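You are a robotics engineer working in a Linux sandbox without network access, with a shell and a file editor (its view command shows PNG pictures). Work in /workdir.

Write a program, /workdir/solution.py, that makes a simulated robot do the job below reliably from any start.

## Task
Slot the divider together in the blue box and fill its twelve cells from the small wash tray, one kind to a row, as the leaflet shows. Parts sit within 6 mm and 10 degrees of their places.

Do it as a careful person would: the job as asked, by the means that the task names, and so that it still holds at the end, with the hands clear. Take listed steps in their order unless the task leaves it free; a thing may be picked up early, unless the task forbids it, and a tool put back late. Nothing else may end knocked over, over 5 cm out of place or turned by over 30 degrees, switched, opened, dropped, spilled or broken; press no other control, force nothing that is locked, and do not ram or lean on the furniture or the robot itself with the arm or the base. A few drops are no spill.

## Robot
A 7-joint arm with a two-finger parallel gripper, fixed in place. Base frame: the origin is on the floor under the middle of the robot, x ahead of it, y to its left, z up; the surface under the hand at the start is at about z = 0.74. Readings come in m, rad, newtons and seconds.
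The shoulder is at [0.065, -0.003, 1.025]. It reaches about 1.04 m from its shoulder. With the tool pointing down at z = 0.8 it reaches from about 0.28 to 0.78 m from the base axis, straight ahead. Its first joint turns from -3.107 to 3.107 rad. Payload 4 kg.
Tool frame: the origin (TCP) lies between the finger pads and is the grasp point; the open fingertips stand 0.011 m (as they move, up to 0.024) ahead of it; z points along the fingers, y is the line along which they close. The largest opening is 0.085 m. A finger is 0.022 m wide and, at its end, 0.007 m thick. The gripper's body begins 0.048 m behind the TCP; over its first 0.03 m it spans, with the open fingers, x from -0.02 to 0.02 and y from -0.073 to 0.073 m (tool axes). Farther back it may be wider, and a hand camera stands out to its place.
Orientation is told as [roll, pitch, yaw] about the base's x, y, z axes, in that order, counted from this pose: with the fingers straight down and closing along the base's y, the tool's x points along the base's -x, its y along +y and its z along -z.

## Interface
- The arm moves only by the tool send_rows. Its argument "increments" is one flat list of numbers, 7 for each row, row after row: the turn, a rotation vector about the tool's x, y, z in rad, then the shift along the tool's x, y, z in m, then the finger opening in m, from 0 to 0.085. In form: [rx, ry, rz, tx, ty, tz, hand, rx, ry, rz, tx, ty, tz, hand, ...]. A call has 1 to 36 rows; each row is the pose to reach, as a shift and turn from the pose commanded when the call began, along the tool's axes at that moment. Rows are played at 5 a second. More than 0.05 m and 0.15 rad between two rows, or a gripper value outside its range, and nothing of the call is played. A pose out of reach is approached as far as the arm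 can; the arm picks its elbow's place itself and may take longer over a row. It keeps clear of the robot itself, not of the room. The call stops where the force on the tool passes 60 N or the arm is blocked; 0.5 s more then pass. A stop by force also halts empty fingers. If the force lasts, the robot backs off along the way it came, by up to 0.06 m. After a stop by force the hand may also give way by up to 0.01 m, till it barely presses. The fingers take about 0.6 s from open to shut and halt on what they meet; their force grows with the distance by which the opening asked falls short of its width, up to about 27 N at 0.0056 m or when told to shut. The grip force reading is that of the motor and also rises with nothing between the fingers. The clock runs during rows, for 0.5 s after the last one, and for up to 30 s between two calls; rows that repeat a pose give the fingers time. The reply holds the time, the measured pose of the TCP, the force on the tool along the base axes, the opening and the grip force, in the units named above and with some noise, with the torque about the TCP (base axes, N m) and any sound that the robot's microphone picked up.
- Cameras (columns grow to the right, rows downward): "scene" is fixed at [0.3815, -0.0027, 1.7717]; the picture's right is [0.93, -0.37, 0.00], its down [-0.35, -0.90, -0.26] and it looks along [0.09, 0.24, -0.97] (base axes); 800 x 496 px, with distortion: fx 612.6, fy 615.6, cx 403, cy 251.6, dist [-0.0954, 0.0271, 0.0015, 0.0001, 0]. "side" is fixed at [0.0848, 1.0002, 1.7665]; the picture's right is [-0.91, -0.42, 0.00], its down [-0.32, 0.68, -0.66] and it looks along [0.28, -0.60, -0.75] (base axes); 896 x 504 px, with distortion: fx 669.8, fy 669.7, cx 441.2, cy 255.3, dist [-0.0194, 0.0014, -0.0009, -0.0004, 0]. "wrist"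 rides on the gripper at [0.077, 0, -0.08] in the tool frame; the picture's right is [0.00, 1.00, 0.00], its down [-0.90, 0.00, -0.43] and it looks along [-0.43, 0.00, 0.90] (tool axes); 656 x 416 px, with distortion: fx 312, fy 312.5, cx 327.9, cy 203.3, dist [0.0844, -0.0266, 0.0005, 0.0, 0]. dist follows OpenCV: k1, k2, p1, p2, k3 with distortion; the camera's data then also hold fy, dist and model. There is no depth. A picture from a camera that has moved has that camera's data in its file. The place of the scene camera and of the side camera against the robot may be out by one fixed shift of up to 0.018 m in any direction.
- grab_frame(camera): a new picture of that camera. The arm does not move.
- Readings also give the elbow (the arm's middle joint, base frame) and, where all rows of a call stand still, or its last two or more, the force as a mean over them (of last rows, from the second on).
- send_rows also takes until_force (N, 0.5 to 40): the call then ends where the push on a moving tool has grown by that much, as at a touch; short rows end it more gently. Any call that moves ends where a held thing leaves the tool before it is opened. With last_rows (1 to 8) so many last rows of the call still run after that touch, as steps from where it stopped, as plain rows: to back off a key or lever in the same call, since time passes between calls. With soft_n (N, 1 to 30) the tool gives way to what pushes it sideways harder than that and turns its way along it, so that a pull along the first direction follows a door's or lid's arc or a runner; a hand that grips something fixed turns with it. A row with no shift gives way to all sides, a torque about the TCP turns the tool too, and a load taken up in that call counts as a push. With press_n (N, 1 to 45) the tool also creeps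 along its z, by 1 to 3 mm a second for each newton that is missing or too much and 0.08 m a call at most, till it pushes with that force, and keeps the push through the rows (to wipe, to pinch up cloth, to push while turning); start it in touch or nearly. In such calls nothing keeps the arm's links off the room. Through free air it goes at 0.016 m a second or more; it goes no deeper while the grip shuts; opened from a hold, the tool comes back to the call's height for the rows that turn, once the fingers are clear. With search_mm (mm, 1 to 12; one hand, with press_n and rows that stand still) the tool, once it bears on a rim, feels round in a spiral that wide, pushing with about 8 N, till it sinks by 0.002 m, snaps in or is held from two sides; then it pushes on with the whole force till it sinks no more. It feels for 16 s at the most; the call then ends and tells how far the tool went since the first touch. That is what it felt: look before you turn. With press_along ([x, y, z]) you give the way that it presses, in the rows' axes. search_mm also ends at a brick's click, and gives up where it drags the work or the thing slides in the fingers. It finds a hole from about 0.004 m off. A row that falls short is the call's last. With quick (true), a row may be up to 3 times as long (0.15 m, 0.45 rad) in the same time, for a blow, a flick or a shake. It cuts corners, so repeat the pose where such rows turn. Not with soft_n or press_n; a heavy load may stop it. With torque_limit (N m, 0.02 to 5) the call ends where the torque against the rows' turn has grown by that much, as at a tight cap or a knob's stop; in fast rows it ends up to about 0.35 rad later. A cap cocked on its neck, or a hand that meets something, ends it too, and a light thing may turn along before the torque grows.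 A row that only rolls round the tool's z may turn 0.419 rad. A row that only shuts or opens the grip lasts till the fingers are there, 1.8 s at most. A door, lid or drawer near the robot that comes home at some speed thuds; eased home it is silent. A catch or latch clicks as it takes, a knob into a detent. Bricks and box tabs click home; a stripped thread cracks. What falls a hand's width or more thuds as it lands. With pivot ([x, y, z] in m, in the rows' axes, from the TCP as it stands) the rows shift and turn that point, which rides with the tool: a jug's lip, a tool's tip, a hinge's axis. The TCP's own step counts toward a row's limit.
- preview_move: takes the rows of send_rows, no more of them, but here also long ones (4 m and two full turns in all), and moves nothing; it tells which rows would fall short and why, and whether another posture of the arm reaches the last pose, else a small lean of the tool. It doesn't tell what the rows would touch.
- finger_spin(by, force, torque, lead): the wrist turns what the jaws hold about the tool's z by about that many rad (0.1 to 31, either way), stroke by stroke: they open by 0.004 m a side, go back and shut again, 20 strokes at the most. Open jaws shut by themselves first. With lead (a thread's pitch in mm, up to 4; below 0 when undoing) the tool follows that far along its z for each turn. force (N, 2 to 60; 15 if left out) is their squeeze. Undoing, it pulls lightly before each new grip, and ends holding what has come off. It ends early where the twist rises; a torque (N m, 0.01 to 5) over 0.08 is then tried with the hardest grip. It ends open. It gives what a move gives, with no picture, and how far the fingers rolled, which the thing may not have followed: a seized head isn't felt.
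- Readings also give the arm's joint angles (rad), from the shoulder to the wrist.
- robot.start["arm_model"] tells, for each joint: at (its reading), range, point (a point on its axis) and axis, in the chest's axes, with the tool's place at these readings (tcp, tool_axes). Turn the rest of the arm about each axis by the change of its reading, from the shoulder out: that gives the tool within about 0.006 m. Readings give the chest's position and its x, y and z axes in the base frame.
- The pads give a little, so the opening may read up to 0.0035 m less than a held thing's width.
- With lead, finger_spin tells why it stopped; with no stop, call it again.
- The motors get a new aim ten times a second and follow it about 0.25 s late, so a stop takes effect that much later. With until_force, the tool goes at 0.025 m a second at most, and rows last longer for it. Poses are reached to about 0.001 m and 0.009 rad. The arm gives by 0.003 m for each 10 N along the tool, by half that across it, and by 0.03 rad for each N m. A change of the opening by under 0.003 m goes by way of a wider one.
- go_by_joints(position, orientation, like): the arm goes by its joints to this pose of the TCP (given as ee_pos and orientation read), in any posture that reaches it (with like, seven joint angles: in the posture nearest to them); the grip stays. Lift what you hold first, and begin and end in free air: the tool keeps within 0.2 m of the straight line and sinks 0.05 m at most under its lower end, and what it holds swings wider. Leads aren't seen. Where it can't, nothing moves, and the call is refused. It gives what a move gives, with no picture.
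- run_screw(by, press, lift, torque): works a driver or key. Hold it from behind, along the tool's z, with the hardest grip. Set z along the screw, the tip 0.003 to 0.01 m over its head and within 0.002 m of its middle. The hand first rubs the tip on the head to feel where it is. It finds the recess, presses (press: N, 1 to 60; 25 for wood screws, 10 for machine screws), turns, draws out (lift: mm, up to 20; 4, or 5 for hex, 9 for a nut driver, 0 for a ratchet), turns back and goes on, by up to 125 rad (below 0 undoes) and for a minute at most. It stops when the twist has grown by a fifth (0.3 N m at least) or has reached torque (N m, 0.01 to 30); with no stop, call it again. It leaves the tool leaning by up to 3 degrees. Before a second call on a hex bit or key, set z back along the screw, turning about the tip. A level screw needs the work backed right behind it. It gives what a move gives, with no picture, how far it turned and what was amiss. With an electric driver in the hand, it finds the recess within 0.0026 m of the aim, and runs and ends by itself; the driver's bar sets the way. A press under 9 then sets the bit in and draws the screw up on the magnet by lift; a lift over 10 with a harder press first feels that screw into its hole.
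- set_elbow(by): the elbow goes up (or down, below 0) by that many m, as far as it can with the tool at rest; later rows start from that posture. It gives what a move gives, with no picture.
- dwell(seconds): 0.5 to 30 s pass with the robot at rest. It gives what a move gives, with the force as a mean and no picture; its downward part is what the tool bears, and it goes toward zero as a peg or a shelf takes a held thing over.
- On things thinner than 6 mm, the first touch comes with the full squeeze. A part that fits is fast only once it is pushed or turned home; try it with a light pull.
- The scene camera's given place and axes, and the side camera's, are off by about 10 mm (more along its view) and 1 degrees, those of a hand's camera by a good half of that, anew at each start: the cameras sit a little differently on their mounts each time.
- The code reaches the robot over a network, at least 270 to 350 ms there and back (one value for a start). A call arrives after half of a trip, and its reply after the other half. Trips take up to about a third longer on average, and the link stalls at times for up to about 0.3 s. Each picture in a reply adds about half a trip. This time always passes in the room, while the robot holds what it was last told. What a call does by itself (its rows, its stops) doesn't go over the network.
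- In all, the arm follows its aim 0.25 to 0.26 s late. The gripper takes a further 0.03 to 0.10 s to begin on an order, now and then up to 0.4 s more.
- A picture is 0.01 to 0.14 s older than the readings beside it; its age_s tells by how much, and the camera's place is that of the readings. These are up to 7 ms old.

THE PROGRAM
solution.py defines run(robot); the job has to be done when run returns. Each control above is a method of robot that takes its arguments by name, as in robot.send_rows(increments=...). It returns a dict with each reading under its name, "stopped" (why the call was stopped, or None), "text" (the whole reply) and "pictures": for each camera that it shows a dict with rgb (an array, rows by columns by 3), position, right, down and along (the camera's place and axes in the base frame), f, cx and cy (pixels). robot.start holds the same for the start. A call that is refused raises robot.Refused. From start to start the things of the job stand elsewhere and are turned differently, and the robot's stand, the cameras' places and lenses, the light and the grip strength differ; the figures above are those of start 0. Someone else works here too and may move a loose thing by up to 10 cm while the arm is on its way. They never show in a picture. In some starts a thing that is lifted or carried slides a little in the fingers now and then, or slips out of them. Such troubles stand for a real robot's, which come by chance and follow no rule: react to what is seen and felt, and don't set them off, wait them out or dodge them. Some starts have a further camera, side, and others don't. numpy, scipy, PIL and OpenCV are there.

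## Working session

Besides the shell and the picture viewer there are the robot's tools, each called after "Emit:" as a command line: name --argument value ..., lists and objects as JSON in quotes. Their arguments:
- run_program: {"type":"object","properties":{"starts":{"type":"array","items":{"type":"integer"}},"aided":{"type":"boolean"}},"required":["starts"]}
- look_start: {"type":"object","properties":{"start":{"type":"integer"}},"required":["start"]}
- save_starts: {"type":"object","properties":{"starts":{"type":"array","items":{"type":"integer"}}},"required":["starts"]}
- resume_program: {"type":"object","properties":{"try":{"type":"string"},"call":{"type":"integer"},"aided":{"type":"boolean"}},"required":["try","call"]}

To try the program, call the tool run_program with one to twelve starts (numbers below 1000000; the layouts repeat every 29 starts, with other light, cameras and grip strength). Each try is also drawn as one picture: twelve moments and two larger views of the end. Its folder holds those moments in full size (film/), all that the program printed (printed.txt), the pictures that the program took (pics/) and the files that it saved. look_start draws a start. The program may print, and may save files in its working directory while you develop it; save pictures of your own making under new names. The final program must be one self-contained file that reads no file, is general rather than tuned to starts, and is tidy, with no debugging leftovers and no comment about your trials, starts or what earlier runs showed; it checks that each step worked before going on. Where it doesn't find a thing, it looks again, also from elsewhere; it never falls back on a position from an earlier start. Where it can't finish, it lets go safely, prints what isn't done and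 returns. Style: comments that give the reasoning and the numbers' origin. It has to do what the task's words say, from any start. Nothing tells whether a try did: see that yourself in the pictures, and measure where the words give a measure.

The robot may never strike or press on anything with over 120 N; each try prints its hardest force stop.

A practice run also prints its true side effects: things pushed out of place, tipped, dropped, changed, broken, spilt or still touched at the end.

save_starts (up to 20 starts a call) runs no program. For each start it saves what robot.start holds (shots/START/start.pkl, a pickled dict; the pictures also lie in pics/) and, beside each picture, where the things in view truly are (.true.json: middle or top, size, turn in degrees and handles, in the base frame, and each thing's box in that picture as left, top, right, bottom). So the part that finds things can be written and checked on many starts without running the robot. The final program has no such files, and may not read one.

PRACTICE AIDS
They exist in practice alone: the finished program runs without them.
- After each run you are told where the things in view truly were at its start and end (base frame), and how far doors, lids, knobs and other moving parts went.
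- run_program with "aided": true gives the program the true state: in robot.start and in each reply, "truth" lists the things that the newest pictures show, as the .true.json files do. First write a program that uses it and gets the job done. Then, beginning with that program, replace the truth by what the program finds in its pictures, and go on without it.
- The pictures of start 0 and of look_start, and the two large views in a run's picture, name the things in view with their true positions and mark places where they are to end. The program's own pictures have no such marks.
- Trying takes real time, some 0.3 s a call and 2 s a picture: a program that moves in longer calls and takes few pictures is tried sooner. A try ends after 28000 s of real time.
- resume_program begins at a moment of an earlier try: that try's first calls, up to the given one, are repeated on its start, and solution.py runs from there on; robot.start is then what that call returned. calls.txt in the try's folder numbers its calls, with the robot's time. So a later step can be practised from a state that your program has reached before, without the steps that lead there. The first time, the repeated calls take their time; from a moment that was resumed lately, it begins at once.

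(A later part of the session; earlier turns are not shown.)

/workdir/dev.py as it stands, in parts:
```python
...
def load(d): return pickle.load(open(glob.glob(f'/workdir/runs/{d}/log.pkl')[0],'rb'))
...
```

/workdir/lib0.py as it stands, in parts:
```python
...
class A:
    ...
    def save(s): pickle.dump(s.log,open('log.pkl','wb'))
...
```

```bash
cd /workdir && sed -n 1500,2125p solution.py | head -c 29500
```

```text
        gaps = [body_gap(self.solids, *pose), finger_gap(self.solids, *pose, opening)]
        if held:
            gaps.append(2 * gap_to(self.solids, held.carried(*pose).points()))
        return min(gaps)

    def route(self, start, end, opening, held):
        """The plainest path that keeps 2 cm clear, or as much as its ends do; failing that, the clearest one.

        Detours lead away from the walls and the leaflet: to the left, to the front or back, and up.
        """
        enough = min(0.02, *(self.clearance(pose, opening, held) - 0.001 for pose in (start, end)))
        direct = between(start, end)
        halfway = direct[len(direct) // 2]
        asides = sorted(itertools.product((0, -0.08), (0, 0.08, -0.06, -0.14), (0, 0.04, 0.12)), key=np.linalg.norm)
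        ways = itertools.product((between, swing_between), np.array(asides) @ self.bench.R.T, ([halfway], [start, end]))
        widest, best = 0.003, None
        for join, aside, vias in ways:
            stops = [start, *((p + aside, R) for p, R in vias if aside.any()), end]
            path = [pose for leg in zip(stops, stops[1:]) for pose in join(*leg)]
            gap = np.inf
            for pose in path:
                gap = min(gap, self.clearance(pose, opening, held))
                if gap < min(widest, enough):
                    break
            if gap >= max(enough, 0):
                return path
            if gap > widest:
                widest, best = gap, path
        if best is None:
            raise Trouble("no clear way for the hand")
        return best


# ======================================================================================================================
# The job
# ======================================================================================================================

# Where the camera looks down on the bench: (x, y, the hand's yaw in degrees) in the bench's frame. From 0.42 m a
# picture covers 0.85 x 0.55 m, so all that is in reach is seen from several sides; the varied yaws bring out the
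# error of the camera's mount.
SURVEY = [(-0.55, 0.15, -130), (-0.72, 0.04, -90), (-0.9, 0.2, -70), (-0.66, 0.2, -90), (-0.42, 0.2, -50),
          (-0.38, 0.04, -90), (-0.16, 0.02, -90), (-0.2, 0.16, -110), (-0.14, 0.36, -90), (-0.16, 0.32, -45)]
SURVEY_HEIGHT = 0.42
PATIENCE = 24  # steps without a new part in place; freeing, raising and regripping a fallen part may take half that


class Job:
    """What is known of the bench, and the steps that change it."""

    def __init__(self, robot):
        self.robot, self.arm = robot, Arm(robot)
        self.fix = np.zeros(6)  # sets the wrist camera's mount right
        self.mounts = []  # that camera's given place in the tool frame, once for each picture
        self.bench = self.box = self.clutter = None
        self.boards, self.parts, self.done = [], [], set()  # leaflets, loose parts, filled places
        self.held = self.source = None  # what the hand holds, and where that was taken
        self.bumps = []  # obstacles that were felt but not seen
        self.effort = 0
        self.random = np.random.default_rng(0)

    # ---- What is known -----------------------------------------------------------------------------------------------

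    def known_parts(self, without=None):
        """The loose and the seated parts, but for one part or place."""
        return ([part for part in self.parts if part is not without]
                + [seat(self.box, place) for place in self.done if place != without])

    def planner(self, part=None):
        """A planner for moving about, or for handling the given part."""
        solids, bench = room_solids(self.bench), self.bench
        if not self.boards:  # until it is seen, the leaflet may be anywhere along the back
            solids.append(Solid(bench.at([-1, 0.45, 0]), bench.R, [0.85, 0.13, 0.27]))
        if not self.clutter:  # and parts may be anywhere at all
            solids.append(Solid(bench.at([-1, BENCH_DEPTH / 2, 0]), bench.R, [1, BENCH_DEPTH / 2, TALLEST]))
        for thing in self.boards + ([self.box, *self.known_parts(part)] if self.clutter else []):
            solids += thing.solids()
        if part:
            solids += self.bumps
            if part.lean > FALLEN and part.middle[2] < BENCH_Z + 0.027:  # the tips will go lower than a tray's rim
                solids.append(self.clutter.rims)
        return Planner(bench, solids, self.clutter)

    def screen(self, views, without=None):
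        """Tell the views what may hide the box, part or place that is looked for."""
        things = [thing for thing in [self.box, *self.known_parts(without)] if thing is not without]
        for view in views:
            view.screens = [solid for thing in things for solid in thing.solids()]

    def single_out(self, part, views):
        """The views, with all else that is known set aside."""
        self.screen(views, part)
        explain(views, self.known_parts(part))
        return [view.past(self.boards, part.middle) for view in views]

    # ---- Moving and looking ------------------------------------------------------------------------------------------

    def route_to(self, pose, opening=None):
        return self.planner().route(self.arm.aim, pose, max(self.arm.width, opening or 0), self.held)

    def follow(self, path, opening=None):
        try:
            self.arm.move(path, opening)
        finally:
            self.check_hold()
        self.arm.tidy_elbow()

    def travel(self, pose, opening=None):
        self.follow(self.route_to(pose, opening), opening)

    def overhead(self, x, y, angle):
        return self.bench.at([x, y, 0]), SURVEY_HEIGHT, -UP, self.bench.yaw + angle * DEG

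    def homes(self):
        """Poses high over the work and well away from the side wall."""
        return (self.planner().viewpoint(*self.overhead(*spot), self.arm.width) for spot in SURVEY if spot[0] < -0.3)

    def reset_posture(self):
        """A move by joints may stray by 0.2 m, so first get that far from the side wall, and above the leaflet."""
        x, y, z = self.bench.local(self.arm.p)
        self.arm.play(between(self.arm.aim, (self.bench.at([min(x, -0.25), y, max(z, 0.33)]), self.arm.R)))
        if not any(self.arm.by_joints(*pose) for pose in self.homes()):
            self.travel(next(self.homes()))  # by rows, then; an arm that is still tangled tries again from there

    def picture(self):
        """A view from here. The camera's given place on the hand is averaged over the noise of the arm's readings."""
        picture = self.robot.grab_frame(camera="wrist")["pictures"]["wrist"]
        self.mounts.append((picture["position"] - self.arm.p) @ self.arm.R)
        return HandView(picture, self.fix, np.median(self.mounts, axis=0), self.arm.width)

    def look(self, wishes):
        """Take a picture for each (target, distance, direction, yaw) that the hand can get near to."""
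        views = []
        for wish in wishes:
            try:
                path = self.route_to(self.planner().viewpoint(*wish, self.arm.width, self.held))
            except Trouble:
                continue
            self.follow(path)
            views.append(self.picture())
        return views

    def look_round(self, target, distances):
        """Three views, 24 degrees off the vertical: from the right, from behind and from the left."""
        yaws = bearing(target) + np.array([80, 180, 280]) * DEG
        views = self.look([(target, distance, unit(0.45 * heading(yaw) - UP), yaw)
                           for distance, yaw in zip(distances, yaws)])
        if len(views) < 2:
            raise Trouble("there is no room for a close look")
        return views

    def look_at(self, target, distance, R):
        """One view with the hand turned like R. The target is put above the picture's middle, clear of the fingers."""
        _, down, along = (R @ CAMERA_AXES).T
        return self.look([(target + 0.24 * distance * down, distance, along, yaw_and_tilt(R)[0])])

    # ---- Surveying ---------------------------------------------------------------------------------------------------

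    def begin(self):
        """Find the bench with a fixed camera, and take the posture that the plans count on."""
        for camera in [name for name in ("scene", "scene", "side") if name in self.robot.start["pictures"]]:
            self.bench = find_bench(View(self.robot.grab_frame(camera=camera)["pictures"][camera]))
            if self.bench:
                self.arm.rest(0.01)
                self.reset_posture()
                return
        raise Trouble("the bench is not in sight")

    def survey(self):
        """Look over the whole bench and find everything anew. A later survey looks from other places."""
        first = self.clutter is None
        spots = SURVEY
        if self.effort or not first:
            spots = SURVEY + self.random.uniform(-1, 1, np.shape(SURVEY)) * [0.04, 0.04, 30]
        self.arm.rest(0.01)  # nearly shut fingers hide the least
        views = self.look([self.overhead(*spot) for spot in spots])
        if len(views) < 3:
            raise Trouble("too little of the bench was seen")
        if first:
            self.map_room(views)
        if not any(map(self.note_box, reversed(views))) and first:  # a filled box may show too little blue
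            raise Trouble("the blue box is not in sight")
        if first:
            close = self.look_round(self.box.at(0.03 * UP), (0.22, 0.2, 0.28))
            self.set_camera_right(views + close)
            self.map_room(views)
        else:
            close = self.box_views()
        self.box = refine(self.box, close, freedom(0.005, 0, 0.05), (6, 3))
        if min(agreement(self.box, [view]) for view in close) < 0.45:  # it was moved between two of these views
            raise Trouble("the pictures of the box disagree")
        self.parts = []
        self.review(close)
        self.take_stock(views + close)

    def map_room(self, views):
        self.bench = refine(self.bench, views, freedom(0.02, 0, 0.03), (30, 12, 4))
        self.boards = find_boards(self.bench, views)

    def set_camera_right(self, views):
        """Calibrate on the box, from those views that show it where the last one does: it may have been moved.

        A wrong mount gives the box a wrong size in close views, so some of these only join in the second round.
        """
        fix = self.fix
        for fewest in (3, 4):
            any(map(self.note_box, reversed(views)))
            spots = {view: spot_box(view, self.box) for view in views}
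            steady = [view for view, spot in spots.items()
                      if spot is not None and np.linalg.norm(spot[:2] - self.box.p[:2]) < 0.045]
            if len(steady) < fewest:
                raise Trouble("too few pictures show the box in one place")
            box, fix = calibrate(self.box, steady, fix)
            for view in views:
                view.correct(fix).mask_fingers()
        # A view that cuts the box off may show none of its rim, so a quarter of the views need not agree.
        if sum(agreement(box, [view]) > 0.6 for view in steady) < max(4, 0.75 * len(steady)):
            raise Trouble("the pictures of the box disagree")
        self.box, self.fix = box, fix

    def take_stock(self, views):
        """Find the loose parts and the clutter. A part that is found in its place counts as done."""
        self.screen(views)
        vacant = [seat(self.box, place) for place in PLACES if place not in self.done]
        for part in find_parts(self.bench, views, self.boards, self.box, self.known_parts(), vacant):
            places = [place for place in PLACES if sits_at(part, seat(self.box, place))]
            self.done.update(places)
            if not places:
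                self.parts.append(part)
        self.clutter = Clutter(self.bench, views, [self.box, *self.known_parts()])

    # ---- Watching the box --------------------------------------------------------------------------------------------

    def note_box(self, view):
        """Find the box in a view. Both its long sides look alike: the far one is made its back, and stays so."""
        spot = spot_box(view, self.box)
        if spot is None:
            return False
        like = self.box.yaw if self.done else bearing(spot) - np.pi / 2
        box = Thing("box", [*spot[:2], BENCH_Z], about_z(like + wrap(spot[2] - like, np.pi)))
        self.box = refine(box, [view], freedom(0.005, 0, 0.05), (12, 6, 3))
        return True

    def track_box(self, R):
        """Measure the box, and a held part, from close by. The box is light, and others may move it too.

        With the hand turned as it will be when it goes in, the errors of arm and camera largely cancel.
        """
        for _ in range(3):
            for view in self.look_at(self.box.at(BOX_HEIGHT * UP), 0.23, R):
                if self.held:
                    self.measure_hold(view)
                self.screen([view], self.box)
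                box = refine(self.box, [view], freedom(0.003, 0, 0.02), (7, 4, 3))
                if agreement(box, [view]) > 0.75:  # a box that slid along two of its sides still fits by half
                    self.box = box
                    return view
            self.find_box_again()
        raise Trouble("the box cannot be made out")

    def find_box_again(self):
        for swing in (-90, -130, -50):
            R = tool_axes(self.bench.yaw + swing * DEG, [0, 0.25, 0])
            if any(map(self.note_box, self.look_at(self.box.middle, SURVEY_HEIGHT, R))):
                return
        raise Trouble("the box is not where it was")

    def box_views(self):
        return [self.track_box(tool_axes(self.bench.yaw + swing * DEG)) for swing in (-160, -90, -20)]

    def is_seated(self, place, views):
        """Do the views show the right part in this place? Shade and brass neighbours take away many of its edges."""
        goal = seat(self.box, place)
        self.screen(views, place)
        if goal.is_strip:  # its slots leave a strip next to no play
            part = sharpen(goal, views, freedom(0.0005, 0, 0.005), (3,))
        else:
            part = sharpen(goal, views, freedom(0.002, 0, 0.02), (6, 4, 3))
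        return agreement(part, views) > 0.35 and sits_at(part, goal)

    def review(self, views):
        """Strike off the places that are not rightly filled; true if there are none. Fittings hide the strips."""
        filling = any(place[0] in PROFILES for place in self.done)
        in_sight = [place for place in self.done if (place[0] in PROFILES) == filling]
        amiss = {place for place in in_sight if not self.is_seated(place, views)}
        self.done -= amiss
        return not amiss

    def check_box(self):
        if not self.review(self.box_views()):
            raise Trouble("a part does not sit as it should")

    # ---- Taking a part -----------------------------------------------------------------------------------------------

    def inspect(self, part):
        """Measure a part that leans or lies from close by and from three sides: its height is unknown too."""
        views = self.single_out(part, self.look_round(part.middle, [0.19] * 3))
        fit = sharpen(part, views, freedom(0.003, 0.003, 0.05, 0.05), (10, 6, 3))
        if agreement(fit, views) < 0.7:  # it may have rolled or tipped since it was last seen
            other = fit_fallen([part] + any_way_up([part.kind], part.middle), views)
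            fit = other if agreement(other, views) > agreement(fit, views) + 0.08 else fit
        fit = at_rest(by_notches(fit, views) if fit.is_strip else fit)
        if agreement(fit, views) < 0.4:
            raise Trouble(f"a {part.kind} is not where it was")
        part.p, part.R = fit.p, fit.R

    def locate(self, part, views):
        """A last look before the grip: the part may have been moved while the arm was on its way."""
        views = self.single_out(part, views)
        if part.is_strip:
            fit = fit_standing([Thing(kind, part.p, part.R) for kind in STRIP_HALF], views)
        else:
            fit = refine(part, views, freedom(0.003, 0, 0.01), (10, 5, 3))
            fit = turn_to_hex(fit, views, 10) if part.lean < 5 * DEG else fit
        if fit.kind != part.kind or not is_there(fit, views, 0.42):
            raise Trouble(f"a {part.kind} is not where it was")
        part.p, part.R = fit.p, fit.R

    def reach_for(self, part, held, opening):
        """Bring the open fingers down around the part. Returns the pose that was aimed at."""
        arm, above = self.arm, backed_off(held.closing(part)[0], lift_for(part))
        if part.is_strip and part.lean < 3 * DEG:  # from straight above a strip is a mere line, so look from its sides
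            views = [view for roll in (-14, 14)
                     for view in self.look_at(part.middle, 0.26, turn(roll * DEG * part.R[:, 0]) @ above[1])]
            self.locate(part, views or [self.picture()])
        self.travel(above, opening)
        if not part.is_strip:
            self.locate(part, [self.picture()])
        pose, _ = held.closing(part)
        arm.move(between(arm.aim, backed_off(pose, 0.04), 0.02))
        arrived = arm.settle(pose) or arm.settle(pose)  # a graze stops the hand once, an obstacle twice
        if not arrived and np.linalg.norm(arm.p - pose[0]) > 0.004:
            tips = [arm.p + arm.R @ [0, side * (opening / 2 + 0.005), tip_ahead(opening)] for side in (-1, 1)]
            self.bumps += [Solid(tip, arm.R, [0.008, 0.002, 0.001]) for tip in tips]
            arm.creep(backed_off(pose, 0.04), 12)
            raise Trouble(f"the fingers met something beside a {part.kind}")
        return pose

    def pick(self, part, held, opening):
        """Grip the part, check by the opening that it is held, and lift it clear."""
        arm, pose = self.arm, self.reach_for(part, held, opening)
        if held.sweep:  # the hand's rows run one behind the fingers', which start later
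            poses, gaps = zip(*(held.closing(part, share) for share in np.repeat(np.linspace(0, 1, 8), 2)))
            arm.play([pose, *poses[:-1]], gaps)
            pose = arm.aim
        elif held.width == STRIP_HEIGHT:  # a flat strip is only 3 mm high: feel for what it lies on
            arm.rest(held.width + 0.006)
            arm.creep(raised(pose, -0.003), 2, 0.001)
        arm.rest(0.0)
        if not 0.4 * held.width < arm.width < held.width + 0.003:
            arm.rest(opening)
            arm.creep(backed_off(pose, 0.04), 12)
            raise Trouble(f"the fingers missed a {part.kind}")
        self.parts.remove(part)
        self.bumps = []
        held.p += [1, 0, 1] * ((pose[0] - arm.p) @ arm.R)  # the hand's miss stays in the grip, but for along the jaws
        self.held, self.source = held, held.carried(arm.p, arm.R)
        arm.creep(backed_off(arm.aim, 0.025), 12)  # slowly until it is out of its slot or pocket
        self.check_hold()
        self.follow(arm.way_up(lift_for(held.carried(*arm.aim))))

    def check_hold(self):
        """The pads give a little, but by more than half a part's width only when it is gone."""
        if self.held and self.arm.width < 0.4 * self.held.width:
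            kind, self.held = self.held.kind, None
            raise Trouble(f"a {kind} slipped from the fingers")

    def measure_hold(self, view):
        """See how a strip sits in the fingers, as it has 1 mm of play in the box, and mask the held part."""
        part = self.held.carried(*view.tool)
        if part.is_strip:
            along, across = part.R[:, 0], view.tool[1][:, 1]
            part = refine(part, [view], np.c_[[0.001 * along, 0.0003 * across], np.zeros((2, 3))], (7, 3))
        self.held.p = part.seen_from(*view.tool).p
        view.clear *= 1 - view.silhouette([part], 3)

    # ---- Placing a part ----------------------------------------------------------------------------------------------

    def lower(self, goal, entry):
        """Lower the held part by touch from `entry` over the goal. Returns (landed, the way off what stopped it)."""
        arm, pose = self.arm, hand_for(self.held, goal)
        self.travel(raised(pose, lift_for(goal)))
        free_force, free_moment = arm.rest()
        arm.settle(raised(pose, entry))
        for _ in range(5):
            self.check_hold()
            if arm.creep(raised(pose, -0.007), 3, 0.002):  # there was nothing under it
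                return False, np.zeros(3)
            self.check_hold()
            if arm.p[2] - pose[0][2] < 0.002:
                return True, np.zeros(3)
            force, moment = arm.rest(sink=0.0015)  # after a mere graze the push is gone; on an edge it grows
            force, moment = force - free_force, moment - free_moment
            # At about 0.1 N m a part begins to turn in the pads, which at a strip's end takes little more than 1 N.
            if force[2] > (0.7 if np.linalg.norm(moment) > 0.07 else 1.5):
                break
        # The moment about the part's middle tells on which side it bears.
        middle = self.held.carried(arm.p, arm.R).middle - arm.p
        bears_at = np.cross(UP, moment - np.cross(middle, force))
        # A part that slid down in the fingers lands early; the lowest edge that could stop it is 19 mm up.
        return arm.p[2] - pose[0][2] < (0.012 if goal.lean < FALLEN else 0.007), -unit(bears_at + 1e-9)

    def let_go(self):
        arm = self.arm
        part, self.held = self.held.carried(arm.p, arm.R), None
        arm.rest(arm.width + RELEASE)
        arm.creep(raised(arm.aim, 0.02), 12)
        arm.rise(lift_for(part) - 0.02)

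    def set_down(self, goal):
        landed, _ = self.lower(goal, 0.02)
        if not landed and goal is not self.source:
            self.bumps += goal.solids()
            raise Trouble(f"a {goal.kind} cannot be set down there")
        self.let_go()
        self.parts.append(goal)

    def put_in(self, places):
        """Put the held part into the handiest of these places, and return that. Nothing is forced.

        A part that comes down on an edge is lifted, aimed anew and moved off that edge by a share of its play.
        """
        nudge = np.zeros(3)
        for _ in range(7):
            choices = {goal: place for place in places for goal in turned_copies(seat(self.box, place))}
            cost, choice = self.planner().best_goal(self.held, list(choices))
            if cost == np.inf:
                raise Trouble("the hand has no room at the box")
            before = self.box
            self.track_box(hand_for(self.held, choice)[1])
            if np.abs(self.box.corners() - before.corners()).max() > 0.008:  # moved too far for the choice to hold
                continue
            goal = choice.seen_from(before.p, before.R).carried(self.box.p + nudge, self.box.R)
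            # A strip meets the rim 40 mm over its seat, a fitting's hexagon meets the divider 24 mm over it.
            landed, away = self.lower(goal, 0.044 if goal.is_strip else 0.03)
            if landed:
                self.let_go()
                return choices[choice]
            part = self.held.carried(self.arm.p, self.arm.R)
            over_rim = part.p[2] - BENCH_Z - BOX_HEIGHT
            if over_rim > 0.012:
                raise Trouble("something is in the way in the box")
            if over_rim < -0.012 and part.is_strip:  # it is in its slots but askew, which only a new grip can mend
                raise Trouble(f"a {part.kind} wedges in the box")
            nudge += (0.0009 if goal.is_strip else 0.0015) * away
            self.arm.rise(lift_for(part))
        raise Trouble(f"a {self.held.kind} does not go in")

    def confirm(self, place):
        """Look at the part just placed, and in doubt at the whole box from three sides."""
        self.done.add(place)
        if not self.is_seated(place, [self.track_box(tool_axes(yaw_and_tilt(self.arm.R)[0]))]):
            self.check_box()

    # ---- Choosing the next step --------------------------------------------------------------------------------------

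    def chance(self):
        """A random cost. It grows while there is no headway, so that useless moves are not repeated for ever."""
        return self.random.uniform(0, self.effort)

    def plan(self, part, places):
        """The next move for a part, as (hold, opening, where to set it down), or None if it cannot be gripped.

        Best is straight into one of the places, with no setting down. Next is to stand it on bare bench, where it
        can be gripped anew. Last is to lay it somewhere from where it can be raised.
        """
        planner, lying = self.planner(part), part.lean > FALLEN
        # The tips stay above the rack's combs (16 mm up a strip) and the box's rim (40 mm up a fitting).
        depths = (0.017, 0.026) if part.is_strip else (0.043, 0.049)
        choices = [top_grips(part, lowest) for lowest in depths if part.lean < 50 * DEG]
        if part.is_strip and part.lean > 60 * DEG and part.p[2] > BENCH_Z + 0.04:
            choices.append(scoop_grips(part))
        seats = [goal for place in places for goal in turned_copies(seat(self.box, place))]
        for holds in choices if part.is_strip or not lying else ():
            plan = planner.transfer(part, holds, seats)
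            if plan:
                return *plan[:2], None

        if lying and not part.is_strip:
            choices.append(lying_grips(part, (10, 25, 38, 46, 54, 62, 70)))
        stands = planner.stands(part)
        costs = [3 * np.linalg.norm(goal.p - self.box.p) + 10 * goal.lean for goal in stands]
        for holds in choices:
            plan = planner.transfer(part, holds, stands, costs)
            if plan:
                return plan
        if not lying:
            return None

        beds = planner.rim_beds(part, self.box) if part.is_strip and places else planner.bench_beds(part)
        if part.is_strip:
            choices = [flat_grips(part)]
        else:
            steep = lying_grips(part, range(60, 150, 10)) + lying_grips(part, range(90, 150, 10), by_foot=True)
            choices = [steep, end_grips(part)]
        costs = [cost + self.chance() for cost in beds.values()]
        plans = (planner.transfer(part, holds, list(beds), costs) for holds in choices)
        return next(filter(None, plans), None)

    def move_on(self, part, places):
        """Bring a part one move nearer to these places, or with no places out of the way. False if it cannot be."""
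        if part.lean > 0.1 * DEG:
            self.inspect(part)
        plan = self.plan(part, places)
        if not plan:
            return False
        held, opening, goal = plan
        self.pick(part, held, opening)
        if goal:
            self.set_down(goal)
        else:
            self.confirm(self.put_in(places))
        return True

    def drag(self, part, pose, shift):
        """Feel for the part with shut tips and draw it along, pressing by 2 mm, which is a few newtons."""
        self.travel(raised(pose, 0.08), 0.0)
        self.arm.creep(raised(pose, 0.008))
        if not self.arm.creep(raised(pose, -0.008), 3, 0.002):
            p, R = raised(self.arm.aim, -0.002)
            self.arm.play([(p, R)])
            self.arm.creep((p + shift, R), 10, 0.002)
        self.arm.rise(0.08)
        part.p = part.p + shift  # a guess, to be inspected

    def make_room(self, part):
        """Free a part that cannot be gripped: drag it, or else (and every fourth time) take a neighbour away."""
        stroke = part.lean > 15 * DEG and self.effort % 4 < 3 and self.planner(part).stroke(part, self.chance)
        if stroke:
            self.drag(part, *stroke)
            return True
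        seated = {seat(self.box, place): place for place in self.done if place[0] in PROFILES}
        apart = {other: np.linalg.norm(other.at(0.04 * UP) - part.at(0.04 * UP)) for other in [*self.parts, *seated]}
        for other in sorted((other for other in apart if 0 < apart[other] < 0.09), key=apart.get):
            if other in seated:
                self.done.remove(seated[other])
                self.parts.append(other)
            if self.move_on(other, []):
                return True
        return False

    def step(self, kind):
        """Make one move towards placing a part of this kind. Whatever lies loose in the box comes first."""
        def rank(part):
            # A fallen strip goes first, as it needs room across the box; a fallen fitting last, when its
            # neighbours are gone. Otherwise the nearest part goes first.
            return (part.lean > 5 * DEG) != part.is_strip, np.linalg.norm(part.p - SHOULDER)

        places = [place for place in PLACES if place[0] == kind and place not in self.done]
        strays = [part for part in self.parts if (abs(self.box.local(part.middle)[:2]) < BOX_HALF + 0.005).all()]
        parts = sorted(strays or [part for part in self.parts if part.kind == kind], key=rank)
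        if any(self.move_on(part, places if part.kind == kind else []) for part in parts):
            return
        if not any(self.make_room(part) for part in parts):
            raise Trouble(f"no {kind} can be taken" if parts else f"a {kind} is missing")

    def make_safe(self):
        """Get the hand above everything, in a known posture, and put back what it holds."""
        self.arm.rest()
        with contextlib.suppress(Trouble):
            self.c
```

```bash
cd /workdir && ls runs/051_start6003/pics | sed -n 1,8p; grep -n grab_frame runs/051_start6003/calls.txt | awk -F: '{print NR": "$2}' | sed -n 78,125p | tr '\n' ';'; tail -75 solution.py
```

```text
000_scene.json
000_scene.png
000_side.json
000_side.png
000_wrist.json
000_wrist.png
001_scene.json
001_scene.png
78: 395 746.0 s grab_frame;79: 397 749.4 s grab_frame;80: 399 752.4 s grab_frame;81: 401 756.0 s grab_frame;82: 403 758.5 s grab_frame;83: 405 760.9 s grab_frame;84: 407 764.3 s grab_frame;85: 409 767.0 s grab_frame;86: 411 768.8 s grab_frame;87: 413 773.1 s grab_frame;88: 415 777.1 s grab_frame;89: 417 781.0 s grab_frame;90: 419 784.6 s grab_frame;91: 421 788.1 s grab_frame;92: 423 814.1 s grab_frame;93: 432 828.5 s grab_frame;94: 443 847.9 s grab_frame;95: 445 853.5 s grab_frame;96: 452 869.0 s grab_frame;97: 461 887.0 s grab_frame;98: 465 893.3 s grab_frame;99: 467 896.9 s grab_frame;100: 469 900.4 s grab_frame;101: 471 903.2 s grab_frame;102: 473 906.3 s grab_frame;103: 475 908.7 s grab_frame;104: 477 911.6 s grab_frame;105: 479 914.0 s grab_frame;106: 481 916.8 s grab_frame;107: 483 920.8 s grab_frame;108: 486 929.7 s grab_frame;109: 488 933.9 s grab_frame;110: 490 937.7 s grab_frame;111: 492 941.3 s grab_frame;112: 495 946.2 s grab_frame;113: 499 963.2 s grab_frame;114: 501 967.3 s grab_frame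;115: 503 970.3 s grab_frame;116: 505 973.4 s grab_frame;117: 507 976.7 s grab_frame;118: 509 979.2 s grab_frame;119: 512 982.8 s grab_frame;120: 514 986.1 s grab_frame;121: 516 990.0 s grab_frame;122: 518 992.2 s grab_frame;123: 520 996.9 s grab_frame;124: 522 1000.5 s grab_frame;125: 524 1004.1 s grab_frame;        places = [place for place in PLACES if place[0] == kind and place not in self.done]
        strays = [part for part in self.parts if (abs(self.box.local(part.middle)[:2]) < BOX_HALF + 0.005).all()]
        parts = sorted(strays or [part for part in self.parts if part.kind == kind], key=rank)
        if any(self.move_on(part, places if part.kind == kind else []) for part in parts):
            return
        if not any(self.make_room(part) for part in parts):
            raise Trouble(f"no {kind} can be taken" if parts else f"a {kind} is missing")

    def make_safe(self):
        """Get the hand above everything, in a known posture, and put back what it holds."""
        self.arm.rest()
        with contextlib.suppress(Trouble):
            self.check_hold()
        lowest = self.held.carried(*self.arm.aim).bottom if self.held else self.arm.p[2] - 0.05
        if lowest < CARRY_Z:
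            self.arm.play(self.arm.way_up(CARRY_Z - lowest))
        if self.arm.is_tangled():
            self.reset_posture()
        if self.held:
            self.set_down(self.source)

    def work(self):
        """Fill the places in the leaflet's order, until a last look from three sides finds all in order."""
        kinds = list(dict.fromkeys(place[0] for place in PLACES))
        surveyed, most_done = False, 0
        while True:
            left = [place[0] for place in PLACES if place[0] in kinds and place not in self.done]
            try:
                if not self.bench:
                    self.begin()
                if not surveyed or self.arm.is_tangled():
                    self.make_safe()
                if not surveyed:
                    self.survey()
                    surveyed = True
                elif left:
                    self.step(left[0])
                else:
                    self.check_box()
                    return
            except (Trouble, self.robot.Refused) as trouble:
                print(f"{trouble}; looking again")
                surveyed = False
            self.effort = 0 if len(self.done) > most_done else self.effort + 1
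            most_done = max(most_done, len(self.done))
            if self.effort > PATIENCE:  # the other rows can be filled without this one, but none without the divider
                if not left or left[0] in STRIP_HALF:
                    raise Trouble("no headway is being made")
                kinds.remove(left[0])
                self.effort = 0

    def withdraw(self):
        """End with an empty hand, high over the bench."""
        with contextlib.suppress(Trouble, self.robot.Refused):
            self.make_safe()
        with contextlib.suppress(Trouble, self.robot.Refused):
            if self.held:  # it could not be put back, so it is lowered onto whatever is under it
                self.arm.creep(raised(self.arm.aim, BENCH_Z - self.arm.p[2]))
                self.let_go()
            self.travel(next(self.homes()))


def run(robot):
    job = Job(robot)
    try:
        job.work()
    except Trouble as trouble:
        print(f"Cannot go on: {trouble}")
    if job.bench:
        job.withdraw()
    missing = collections.Counter(place[0] for place in PLACES if place not in job.done)
    if missing:
        print("Not in place:", ", ".join(f"{count} x {kind}" for kind, count in missing.items()))
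    else:
        print("The divider and all twelve fittings were seen in their places.")
```

```bash
cd /workdir && ls runs/051_start6003/pics | grep png | sed -n 94,108p | tr '\n' ' '; cat > t83.py <<'E'
from PIL import Image, ImageDraw
import json
d='runs/051_start6003/pics/'
ims=[]
for n in range(94,100):
    im=Image.open(d+f'{n:03d}_wrist.png').convert('RGB'); j=json.load(open(d+f'{n:03d}_wrist.json'))
    ImageDraw.Draw(im).text((5,5),f"{n} {[round(x,3) for x in j['position']]}",fill=(255,255,0)); ims.append(im)
W=Image.new('RGB',(656*2,416*3))
for i,im in enumerate(ims): W.paste(im,(656*(i%2),416*(i//2)))
W.save('v/a6003.png')
E
./py t83.py; ls runs/051_start6003/film
```

```text
470_wrist.png 473_wrist.png 482_wrist.png 493_wrist.png 495_wrist.png 503_wrist.png 512_wrist.png 516_wrist.png 518_wrist.png 520_wrist.png 522_wrist.png 525_wrist.png 527_wrist.png 529_wrist.png 531_wrist.png 00_0s.png
01_54s.png
02_112s.png
03_165s.png
04_259s.png
05_402s.png
06_615s.png
07_814s.png
08_1025s.png
09_1197s.png
10_1479s.png
11_1761s.pngTraceback (most recent call last):
  File "/workdir/t83.py", line 6, in <module>
    im=Image.open(d+f'{n:03d}_wrist.png').convert('RGB'); j=json.load(open(d+f'{n:03d}_wrist.json'))
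       ~~~~~~~~~~^^^^^^^^^^^^^^^^^^^^^^^^
    fp = builtins.open(filename, "rb")
FileNotFoundError: [Errno 2] No such file or directory: 'runs/051_start6003/pics/094_wrist.png'
```

View /workdir/v/a6003.png

```text
The path /workdir/v/a6003.png does not exist. Please provide a valid path.
```

```bash
cd /workdir && cat > t83.py <<'E'
from PIL import Image, ImageDraw
import json,glob,sys
d='runs/051_start6003/pics/'
fs=sorted(glob.glob(d+'*_wrist.png'))
ims=[]
for f in fs[93:99]:
    im=Image.open(f).convert('RGB'); j=json.load(open(f[:-3]+'json'))
    ImageDraw.Draw(im).text((5,5),f"{f[-13:]} {[round(x,3) for x in j['position']]}",fill=(255,255,0)); ims.append(im)
W=Image.new('RGB',(656*2,416*3))
for i,im in enumerate(ims): W.paste(im,(656*(i%2),416*(i//2)))
W.save('v/a6003.png')
E
./py t83.py
```

```text
(no output)
```

View /workdir/v/a6003.png

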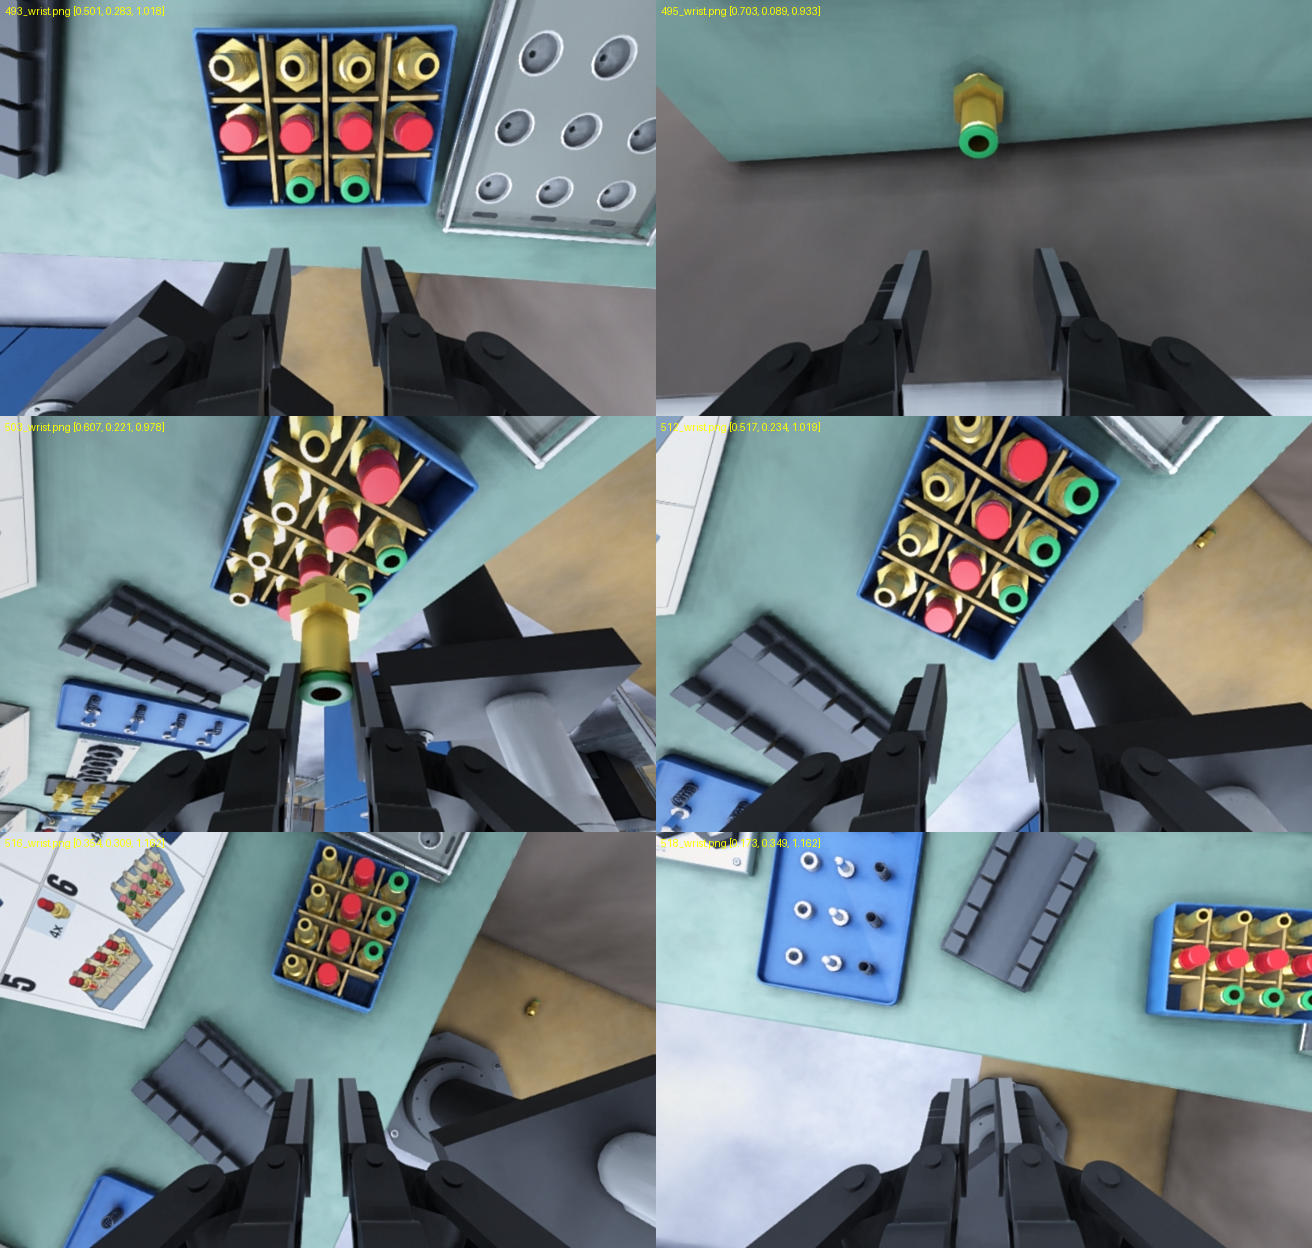

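```bash
cd /workdir && grep -n grab_frame runs/051_start6003/calls.txt | awk -F: '{print NR": "$2}' | sed -n 57,79p | tr '\n' ';'; sed -i 's/for f in fs\[93:99\]/for f in [fs[i] for i in (60,61,62,68,75,76)]/' t83.py; ./py t83.py
```

```text
57: 311 584.0 s grab_frame;58: 321 602.6 s grab_frame;59: 323 609.5 s grab_frame;60: 332 624.1 s grab_frame;61: 343 643.3 s grab_frame;62: 345 648.8 s grab_frame;63: 357 669.4 s grab_frame;64: 359 673.4 s grab_frame;65: 361 676.1 s grab_frame;66: 363 679.1 s grab_frame;67: 365 683.5 s grab_frame;68: 367 686.3 s grab_frame;69: 369 689.0 s grab_frame;70: 371 691.4 s grab_frame;71: 373 694.5 s grab_frame;72: 375 697.2 s grab_frame;73: 378 704.8 s grab_frame;74: 380 708.4 s grab_frame;75: 382 712.0 s grab_frame;76: 384 724.0 s grab_frame;77: 393 743.1 s grab_frame;78: 395 746.0 s grab_frame;79: 397 749.4 s grab_frame;
```

View /workdir/v/a6003.png

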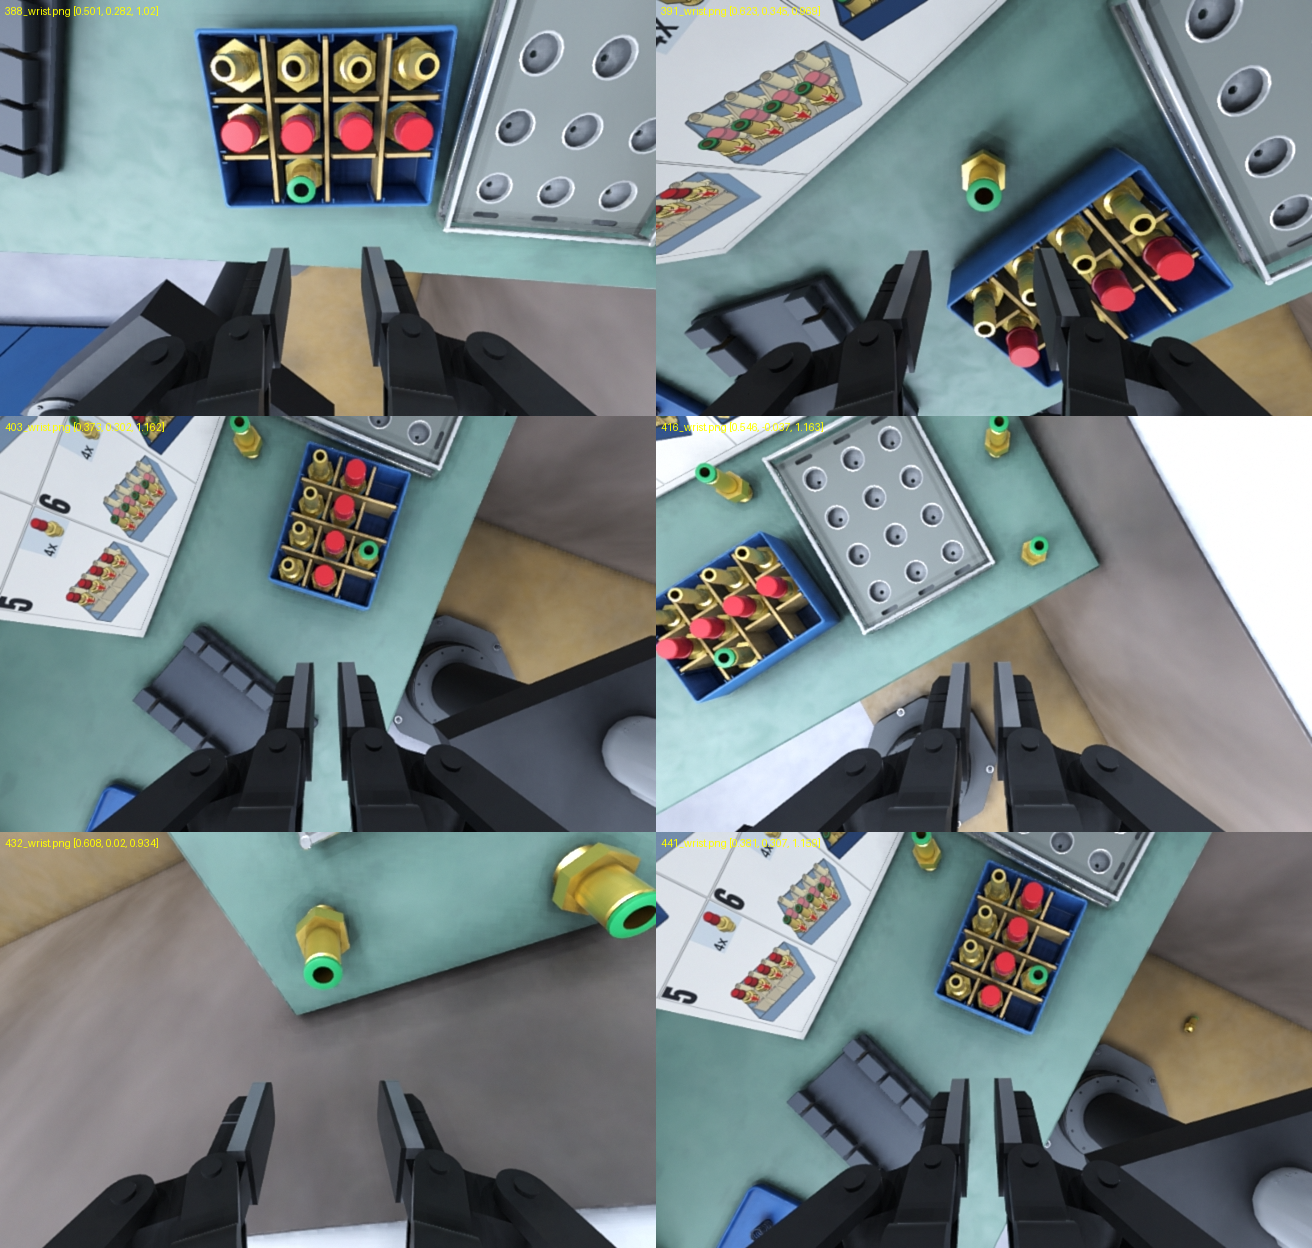

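```bash
cd /workdir && ls; ls src; cat ed.py; sed -n 1,60p t82.py; sed -n 1186,1250p solution.py
```

```text
_all.py
ana.py
ba0.py
ba1.py
ba4.pkl
build.sh
cases.pkl
dev.py
drop.sh
e1.py
e2.py
e3.py
e4.py
e5.py
e6.py
e7.py
ed.py
ends.py
final.sh
fix4.pkl
go.sh
lg.sh
lib0.py
lint.py
mem.sh
mont.py
obs.pkl
old
p.py
pics
py
reg
reg.py
runs
sh_.sh
shots
solution.py
src
start0
store.pkl
sumup.py
t1.py
t10.py
t11.py
t12.py
t13.py
t14.py
t15.py
t16.py
t17.py
t18.py
t19.py
t2.py
t20.py
t21.py
t22.py
t23.py
t3.py
t30.py
t31.py
t32.py
t33.py
t34.py
t35.py
t36.py
t37.py
t38.py
t4.py
t5.py
t50.py
t51.py
t52.py
t53.py
t54.py
t55.py
t56.py
t57.py
t58.py
t59.py
t6.py
t60.py
t61.py
t62.py
t63.py
t64.py
t65.py
t66.py
t67.py
t68.py
t69.py
t7.py
t70.py
t71.py
t72.py
t73.py
t74.py
t75.py
t76.py
t77.py
t78.py
t79.py
t8.py
t80.py
t81.py
t82.py
t83.py
t84.py
t85.py
t86.py
t87.py
t88.py
t89.py
t9.py
t90.py
t91.py
t92.py
v
a_geom.py
b_arm.py
c_move.py
d_edges.py
e_things.py
f_find.py
g_plan.py
h_job.py
x_5819.py
x_collect.py
x_debug.py
x_drop.py
x_exp.py
x_fast.py
x_go.py
x_proto.py
x_put.py
x_res.py
def sub(f,a,b,new):
    s=open(f).read(); i=s.index(a); j=s.index(b,i) if b else len(s); open(f,'w').write(s[:i]+new+s[j:])
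def rep(f,a,b):
    s=open(f).read(); assert a in s,(f,a); open(f,'w').write(s.replace(a,b))
A,B,C,D,E,F,G,H=['/workdir/src/'+n+'.py' for n in 'a_geom b_arm c_move d_edges e_things f_find g_plan h_job'.split()]
from t78 import *
REF={n%29:r for n,r in pickle.load(open('v/layouts.pkl','rb')).items()}
class NoClutter: rims=bulk=Solid(np.array([9.,9,9]),np.eye(3),[.01,.01,.01])
def truth(n):
    T={}
    for f in glob.glob(f'shots/{n}/pics/*.true.json'):
        for t in json.load(open(f))['things']: T[tuple(t['centre'])]=t
    return [from_truth(t) for t in T.values()]
def one(n):
    s=pickle.load(open(f'shots/{n}/start.pkl','rb')); P=truth(n); r=REF[n%29]
    box=[p for p in P if p.kind=='box'][0]; P=[p for p in P if p.kind!='box']
    def fit(b): 
        Q=[Thing(*q).carried(b.p,b.R) for q in r['parts']]
        return np.median([min(np.linalg.norm(p.p-q.p) for q in Q) for p in P]),b,Q
    e,box,Q=min((fit(Thing('box',box.p,about_z(box.yaw+a))) for a in (0,np.pi)),key=lambda x:x[0])
    bench=Thing(*r['bench']).carried(box.p,box.R)
    out=f'{n} L{n%29} match {e*1e3:.0f} '
    errs=[]
    for c in ('scene','side'):
        b=find_bench(View(s['pictures'][c])); d=bench.local(b.p)[:2]*1e3; errs.append([*d,wrap(b.yaw-bench.yaw)/DEG])
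    out+=f'{np.round(errs).astype(int).tolist()} base {bench.local(np.zeros(3))[:2]} {bench.yaw/DEG:.0f}'
    j=Job.__new__(Job); j.done=set(); j.held=None; j.bumps=[]; j.bench=bench; j.clutter=NoClutter
    like=bearing(box.p)-np.pi/2; j.box=Thing('box',box.p,about_z(like+wrap(box.yaw-like,np.pi)))
    j.boards=[Thing(*b).carried(box.p,box.R) for b in r['boards']]
    j.parts=[min(P,key=lambda p:np.linalg.norm(p.p-q.p)) if min(np.linalg.norm(p.p-q.p) for p in P)<.015 else q for q in Q]
    bad=[]; span=0
    for kind in [p[0] for p in PLACES]:
        places=[p for p in PLACES if p[0]==kind and p not in j.done]
        parts=sorted([p for p in j.parts if p.kind==kind],key=lambda p:np.linalg.norm(p.p-SHOULDER))
        seats={g:pl for pl in places for g in turned_copies(seat(j.box,pl))}
        for part in parts:
            pl=j.planner(part)
            plan=next(filter(None,(pl.transfer(part,top_grips(part,l),list(seats)) for l in ((.017,.026) if part.is_strip else (.043,.049)))),None)
            if plan: break
        if plan: j.done.add(seats[plan[2]]); span=max(span,posture(*hand_for(plan[0],part))[1])
        else: j.done.add(places[0]); bad.append((kind,round(part.lean/DEG),round(np.linalg.norm((part.p-SHOULDER)[:2]),3)))
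        j.parts.remove(part)
    return n,e,errs,span,bad,out
if __name__=='__main__':
    N=[int(a) for a in sys.argv[1:]] or sorted(int(f.split('/')[1]) for f in glob.glob('shots/*/start.pkl'))
    with Pool(2) as p: R=p.map(one,N,1)
    pickle.dump(R,open('v/t82.pkl','wb'))
    for n,e,errs,span,bad,out in R:
        if e>.01 or bad or abs(np.array(errs[0])/[30,30,3]).max()>1 or sys.argv[1:]: print(out,round(span,3),bad)
    E=np.array([r[2] for r in R if r[1]<.01]); print(len(R),E.mean(0),E.std(0),abs(E).max(0))


class Hold(Thing):
    """A part as it sits in the tool frame, made from the tool's pose (p, R) in the part's frame.

    `width` is what the pads close on. With a `sweep`, the fingers meet a lying strip at that angle to its faces,
    at the opening `span`, and the strip swings up between them as they close.
    """

    def __init__(self, kind, p, R, width, sweep=0.0):
        super().__init__(kind, -p @ R, R.T)
        self.width, self.sweep = width, sweep
        self.span = width + STRIP_HEIGHT * np.sin(sweep)

    def closing(self, part, share=0.0):
        """Pose and opening after this share of the closing. In a sweep, the hand moves so that one tip stands still."""
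        swung = Thing(part.kind, part.p, part.R @ turn([-np.sign(part.R[2, 1]) * self.sweep, 0, 0]))
        p, R = hand_for(self, swung)
        gap = self.span + share * (self.width - self.span)
        aside = np.sign(R[:, 1] @ part.R[:, 2]) * (gap - self.width) / 2
        return (p + R @ [0, aside, tip_ahead(self.width) - tip_ahead(gap)], R), gap


def top_grips(part, lowest, sweep=0.0):
    """Grips from a part's top, with the lowest corner of the tips at this height over its foot.

    The hand may pitch in the plane of its pads, to keep off a wall or the leaflet or to reach farther.
    """
    if part.is_strip:
        pitches, azimuths = (0, 10, -10, 20, -20, 28, -28), (0, 180)
    else:
        pitches, azimuths = (0, 12, -12, 24, -24, 33, 41, 48), range(0, 360, 15)
    width, holds = GRIP_WIDTH[part.kind], []
    for pitch, azimuth in np.array(list(itertools.product(pitches, azimuths))) * DEG:
        R = tool_axes(azimuth) @ turn([0, pitch, 0])
        sin, cos = abs(np.sin(pitch)), np.cos(pitch)
        pad = [-0.007 * np.sin(pitch), 0, tip_ahead(width) - 0.004]  # the spot on the pads that meets the part's axis
        height = lowest + 0.004 * cos + (FINGER_HALF - 0.007 * sin) * sin
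        holds.append(Hold(part.kind, height * UP - R @ pad, R, width, sweep))
    return holds


def scoop_grips(strip):
    """Grips that raise a strip lying across the box, the tips 3 mm past its edge. Much steeper, friction locks it."""
    return [held for sweep in (45 * DEG, 52 * DEG) for held in top_grips(strip, -0.003, sweep)]


def grip_at(kind, tip, y, z, width):
    """A grip given by the point between the tips and by the tool's y and z, all in the part's frame."""
    return Hold(kind, tip - tip_ahead(width) * z, np.c_[np.cross(y, z), y, z], width)


def upper_side(part):
    """The angle about a lying fitting's axis that faces up."""
    return bearing(part.R[2])


def tipped(part, lean):
    """A lying fitting with the same side up as now, leaning by so much and resting on the origin."""
    R = turn([lean, 0, 0]) @ about_z(np.pi / 2 - upper_side(part))
    centred = Thing(part.kind, -MIDDLE * R[:, 2], R)
    return centred.carried(-centred.bottom * UP, np.eye(3))


def lying_grips(part, pitches, by_foot=False):
```

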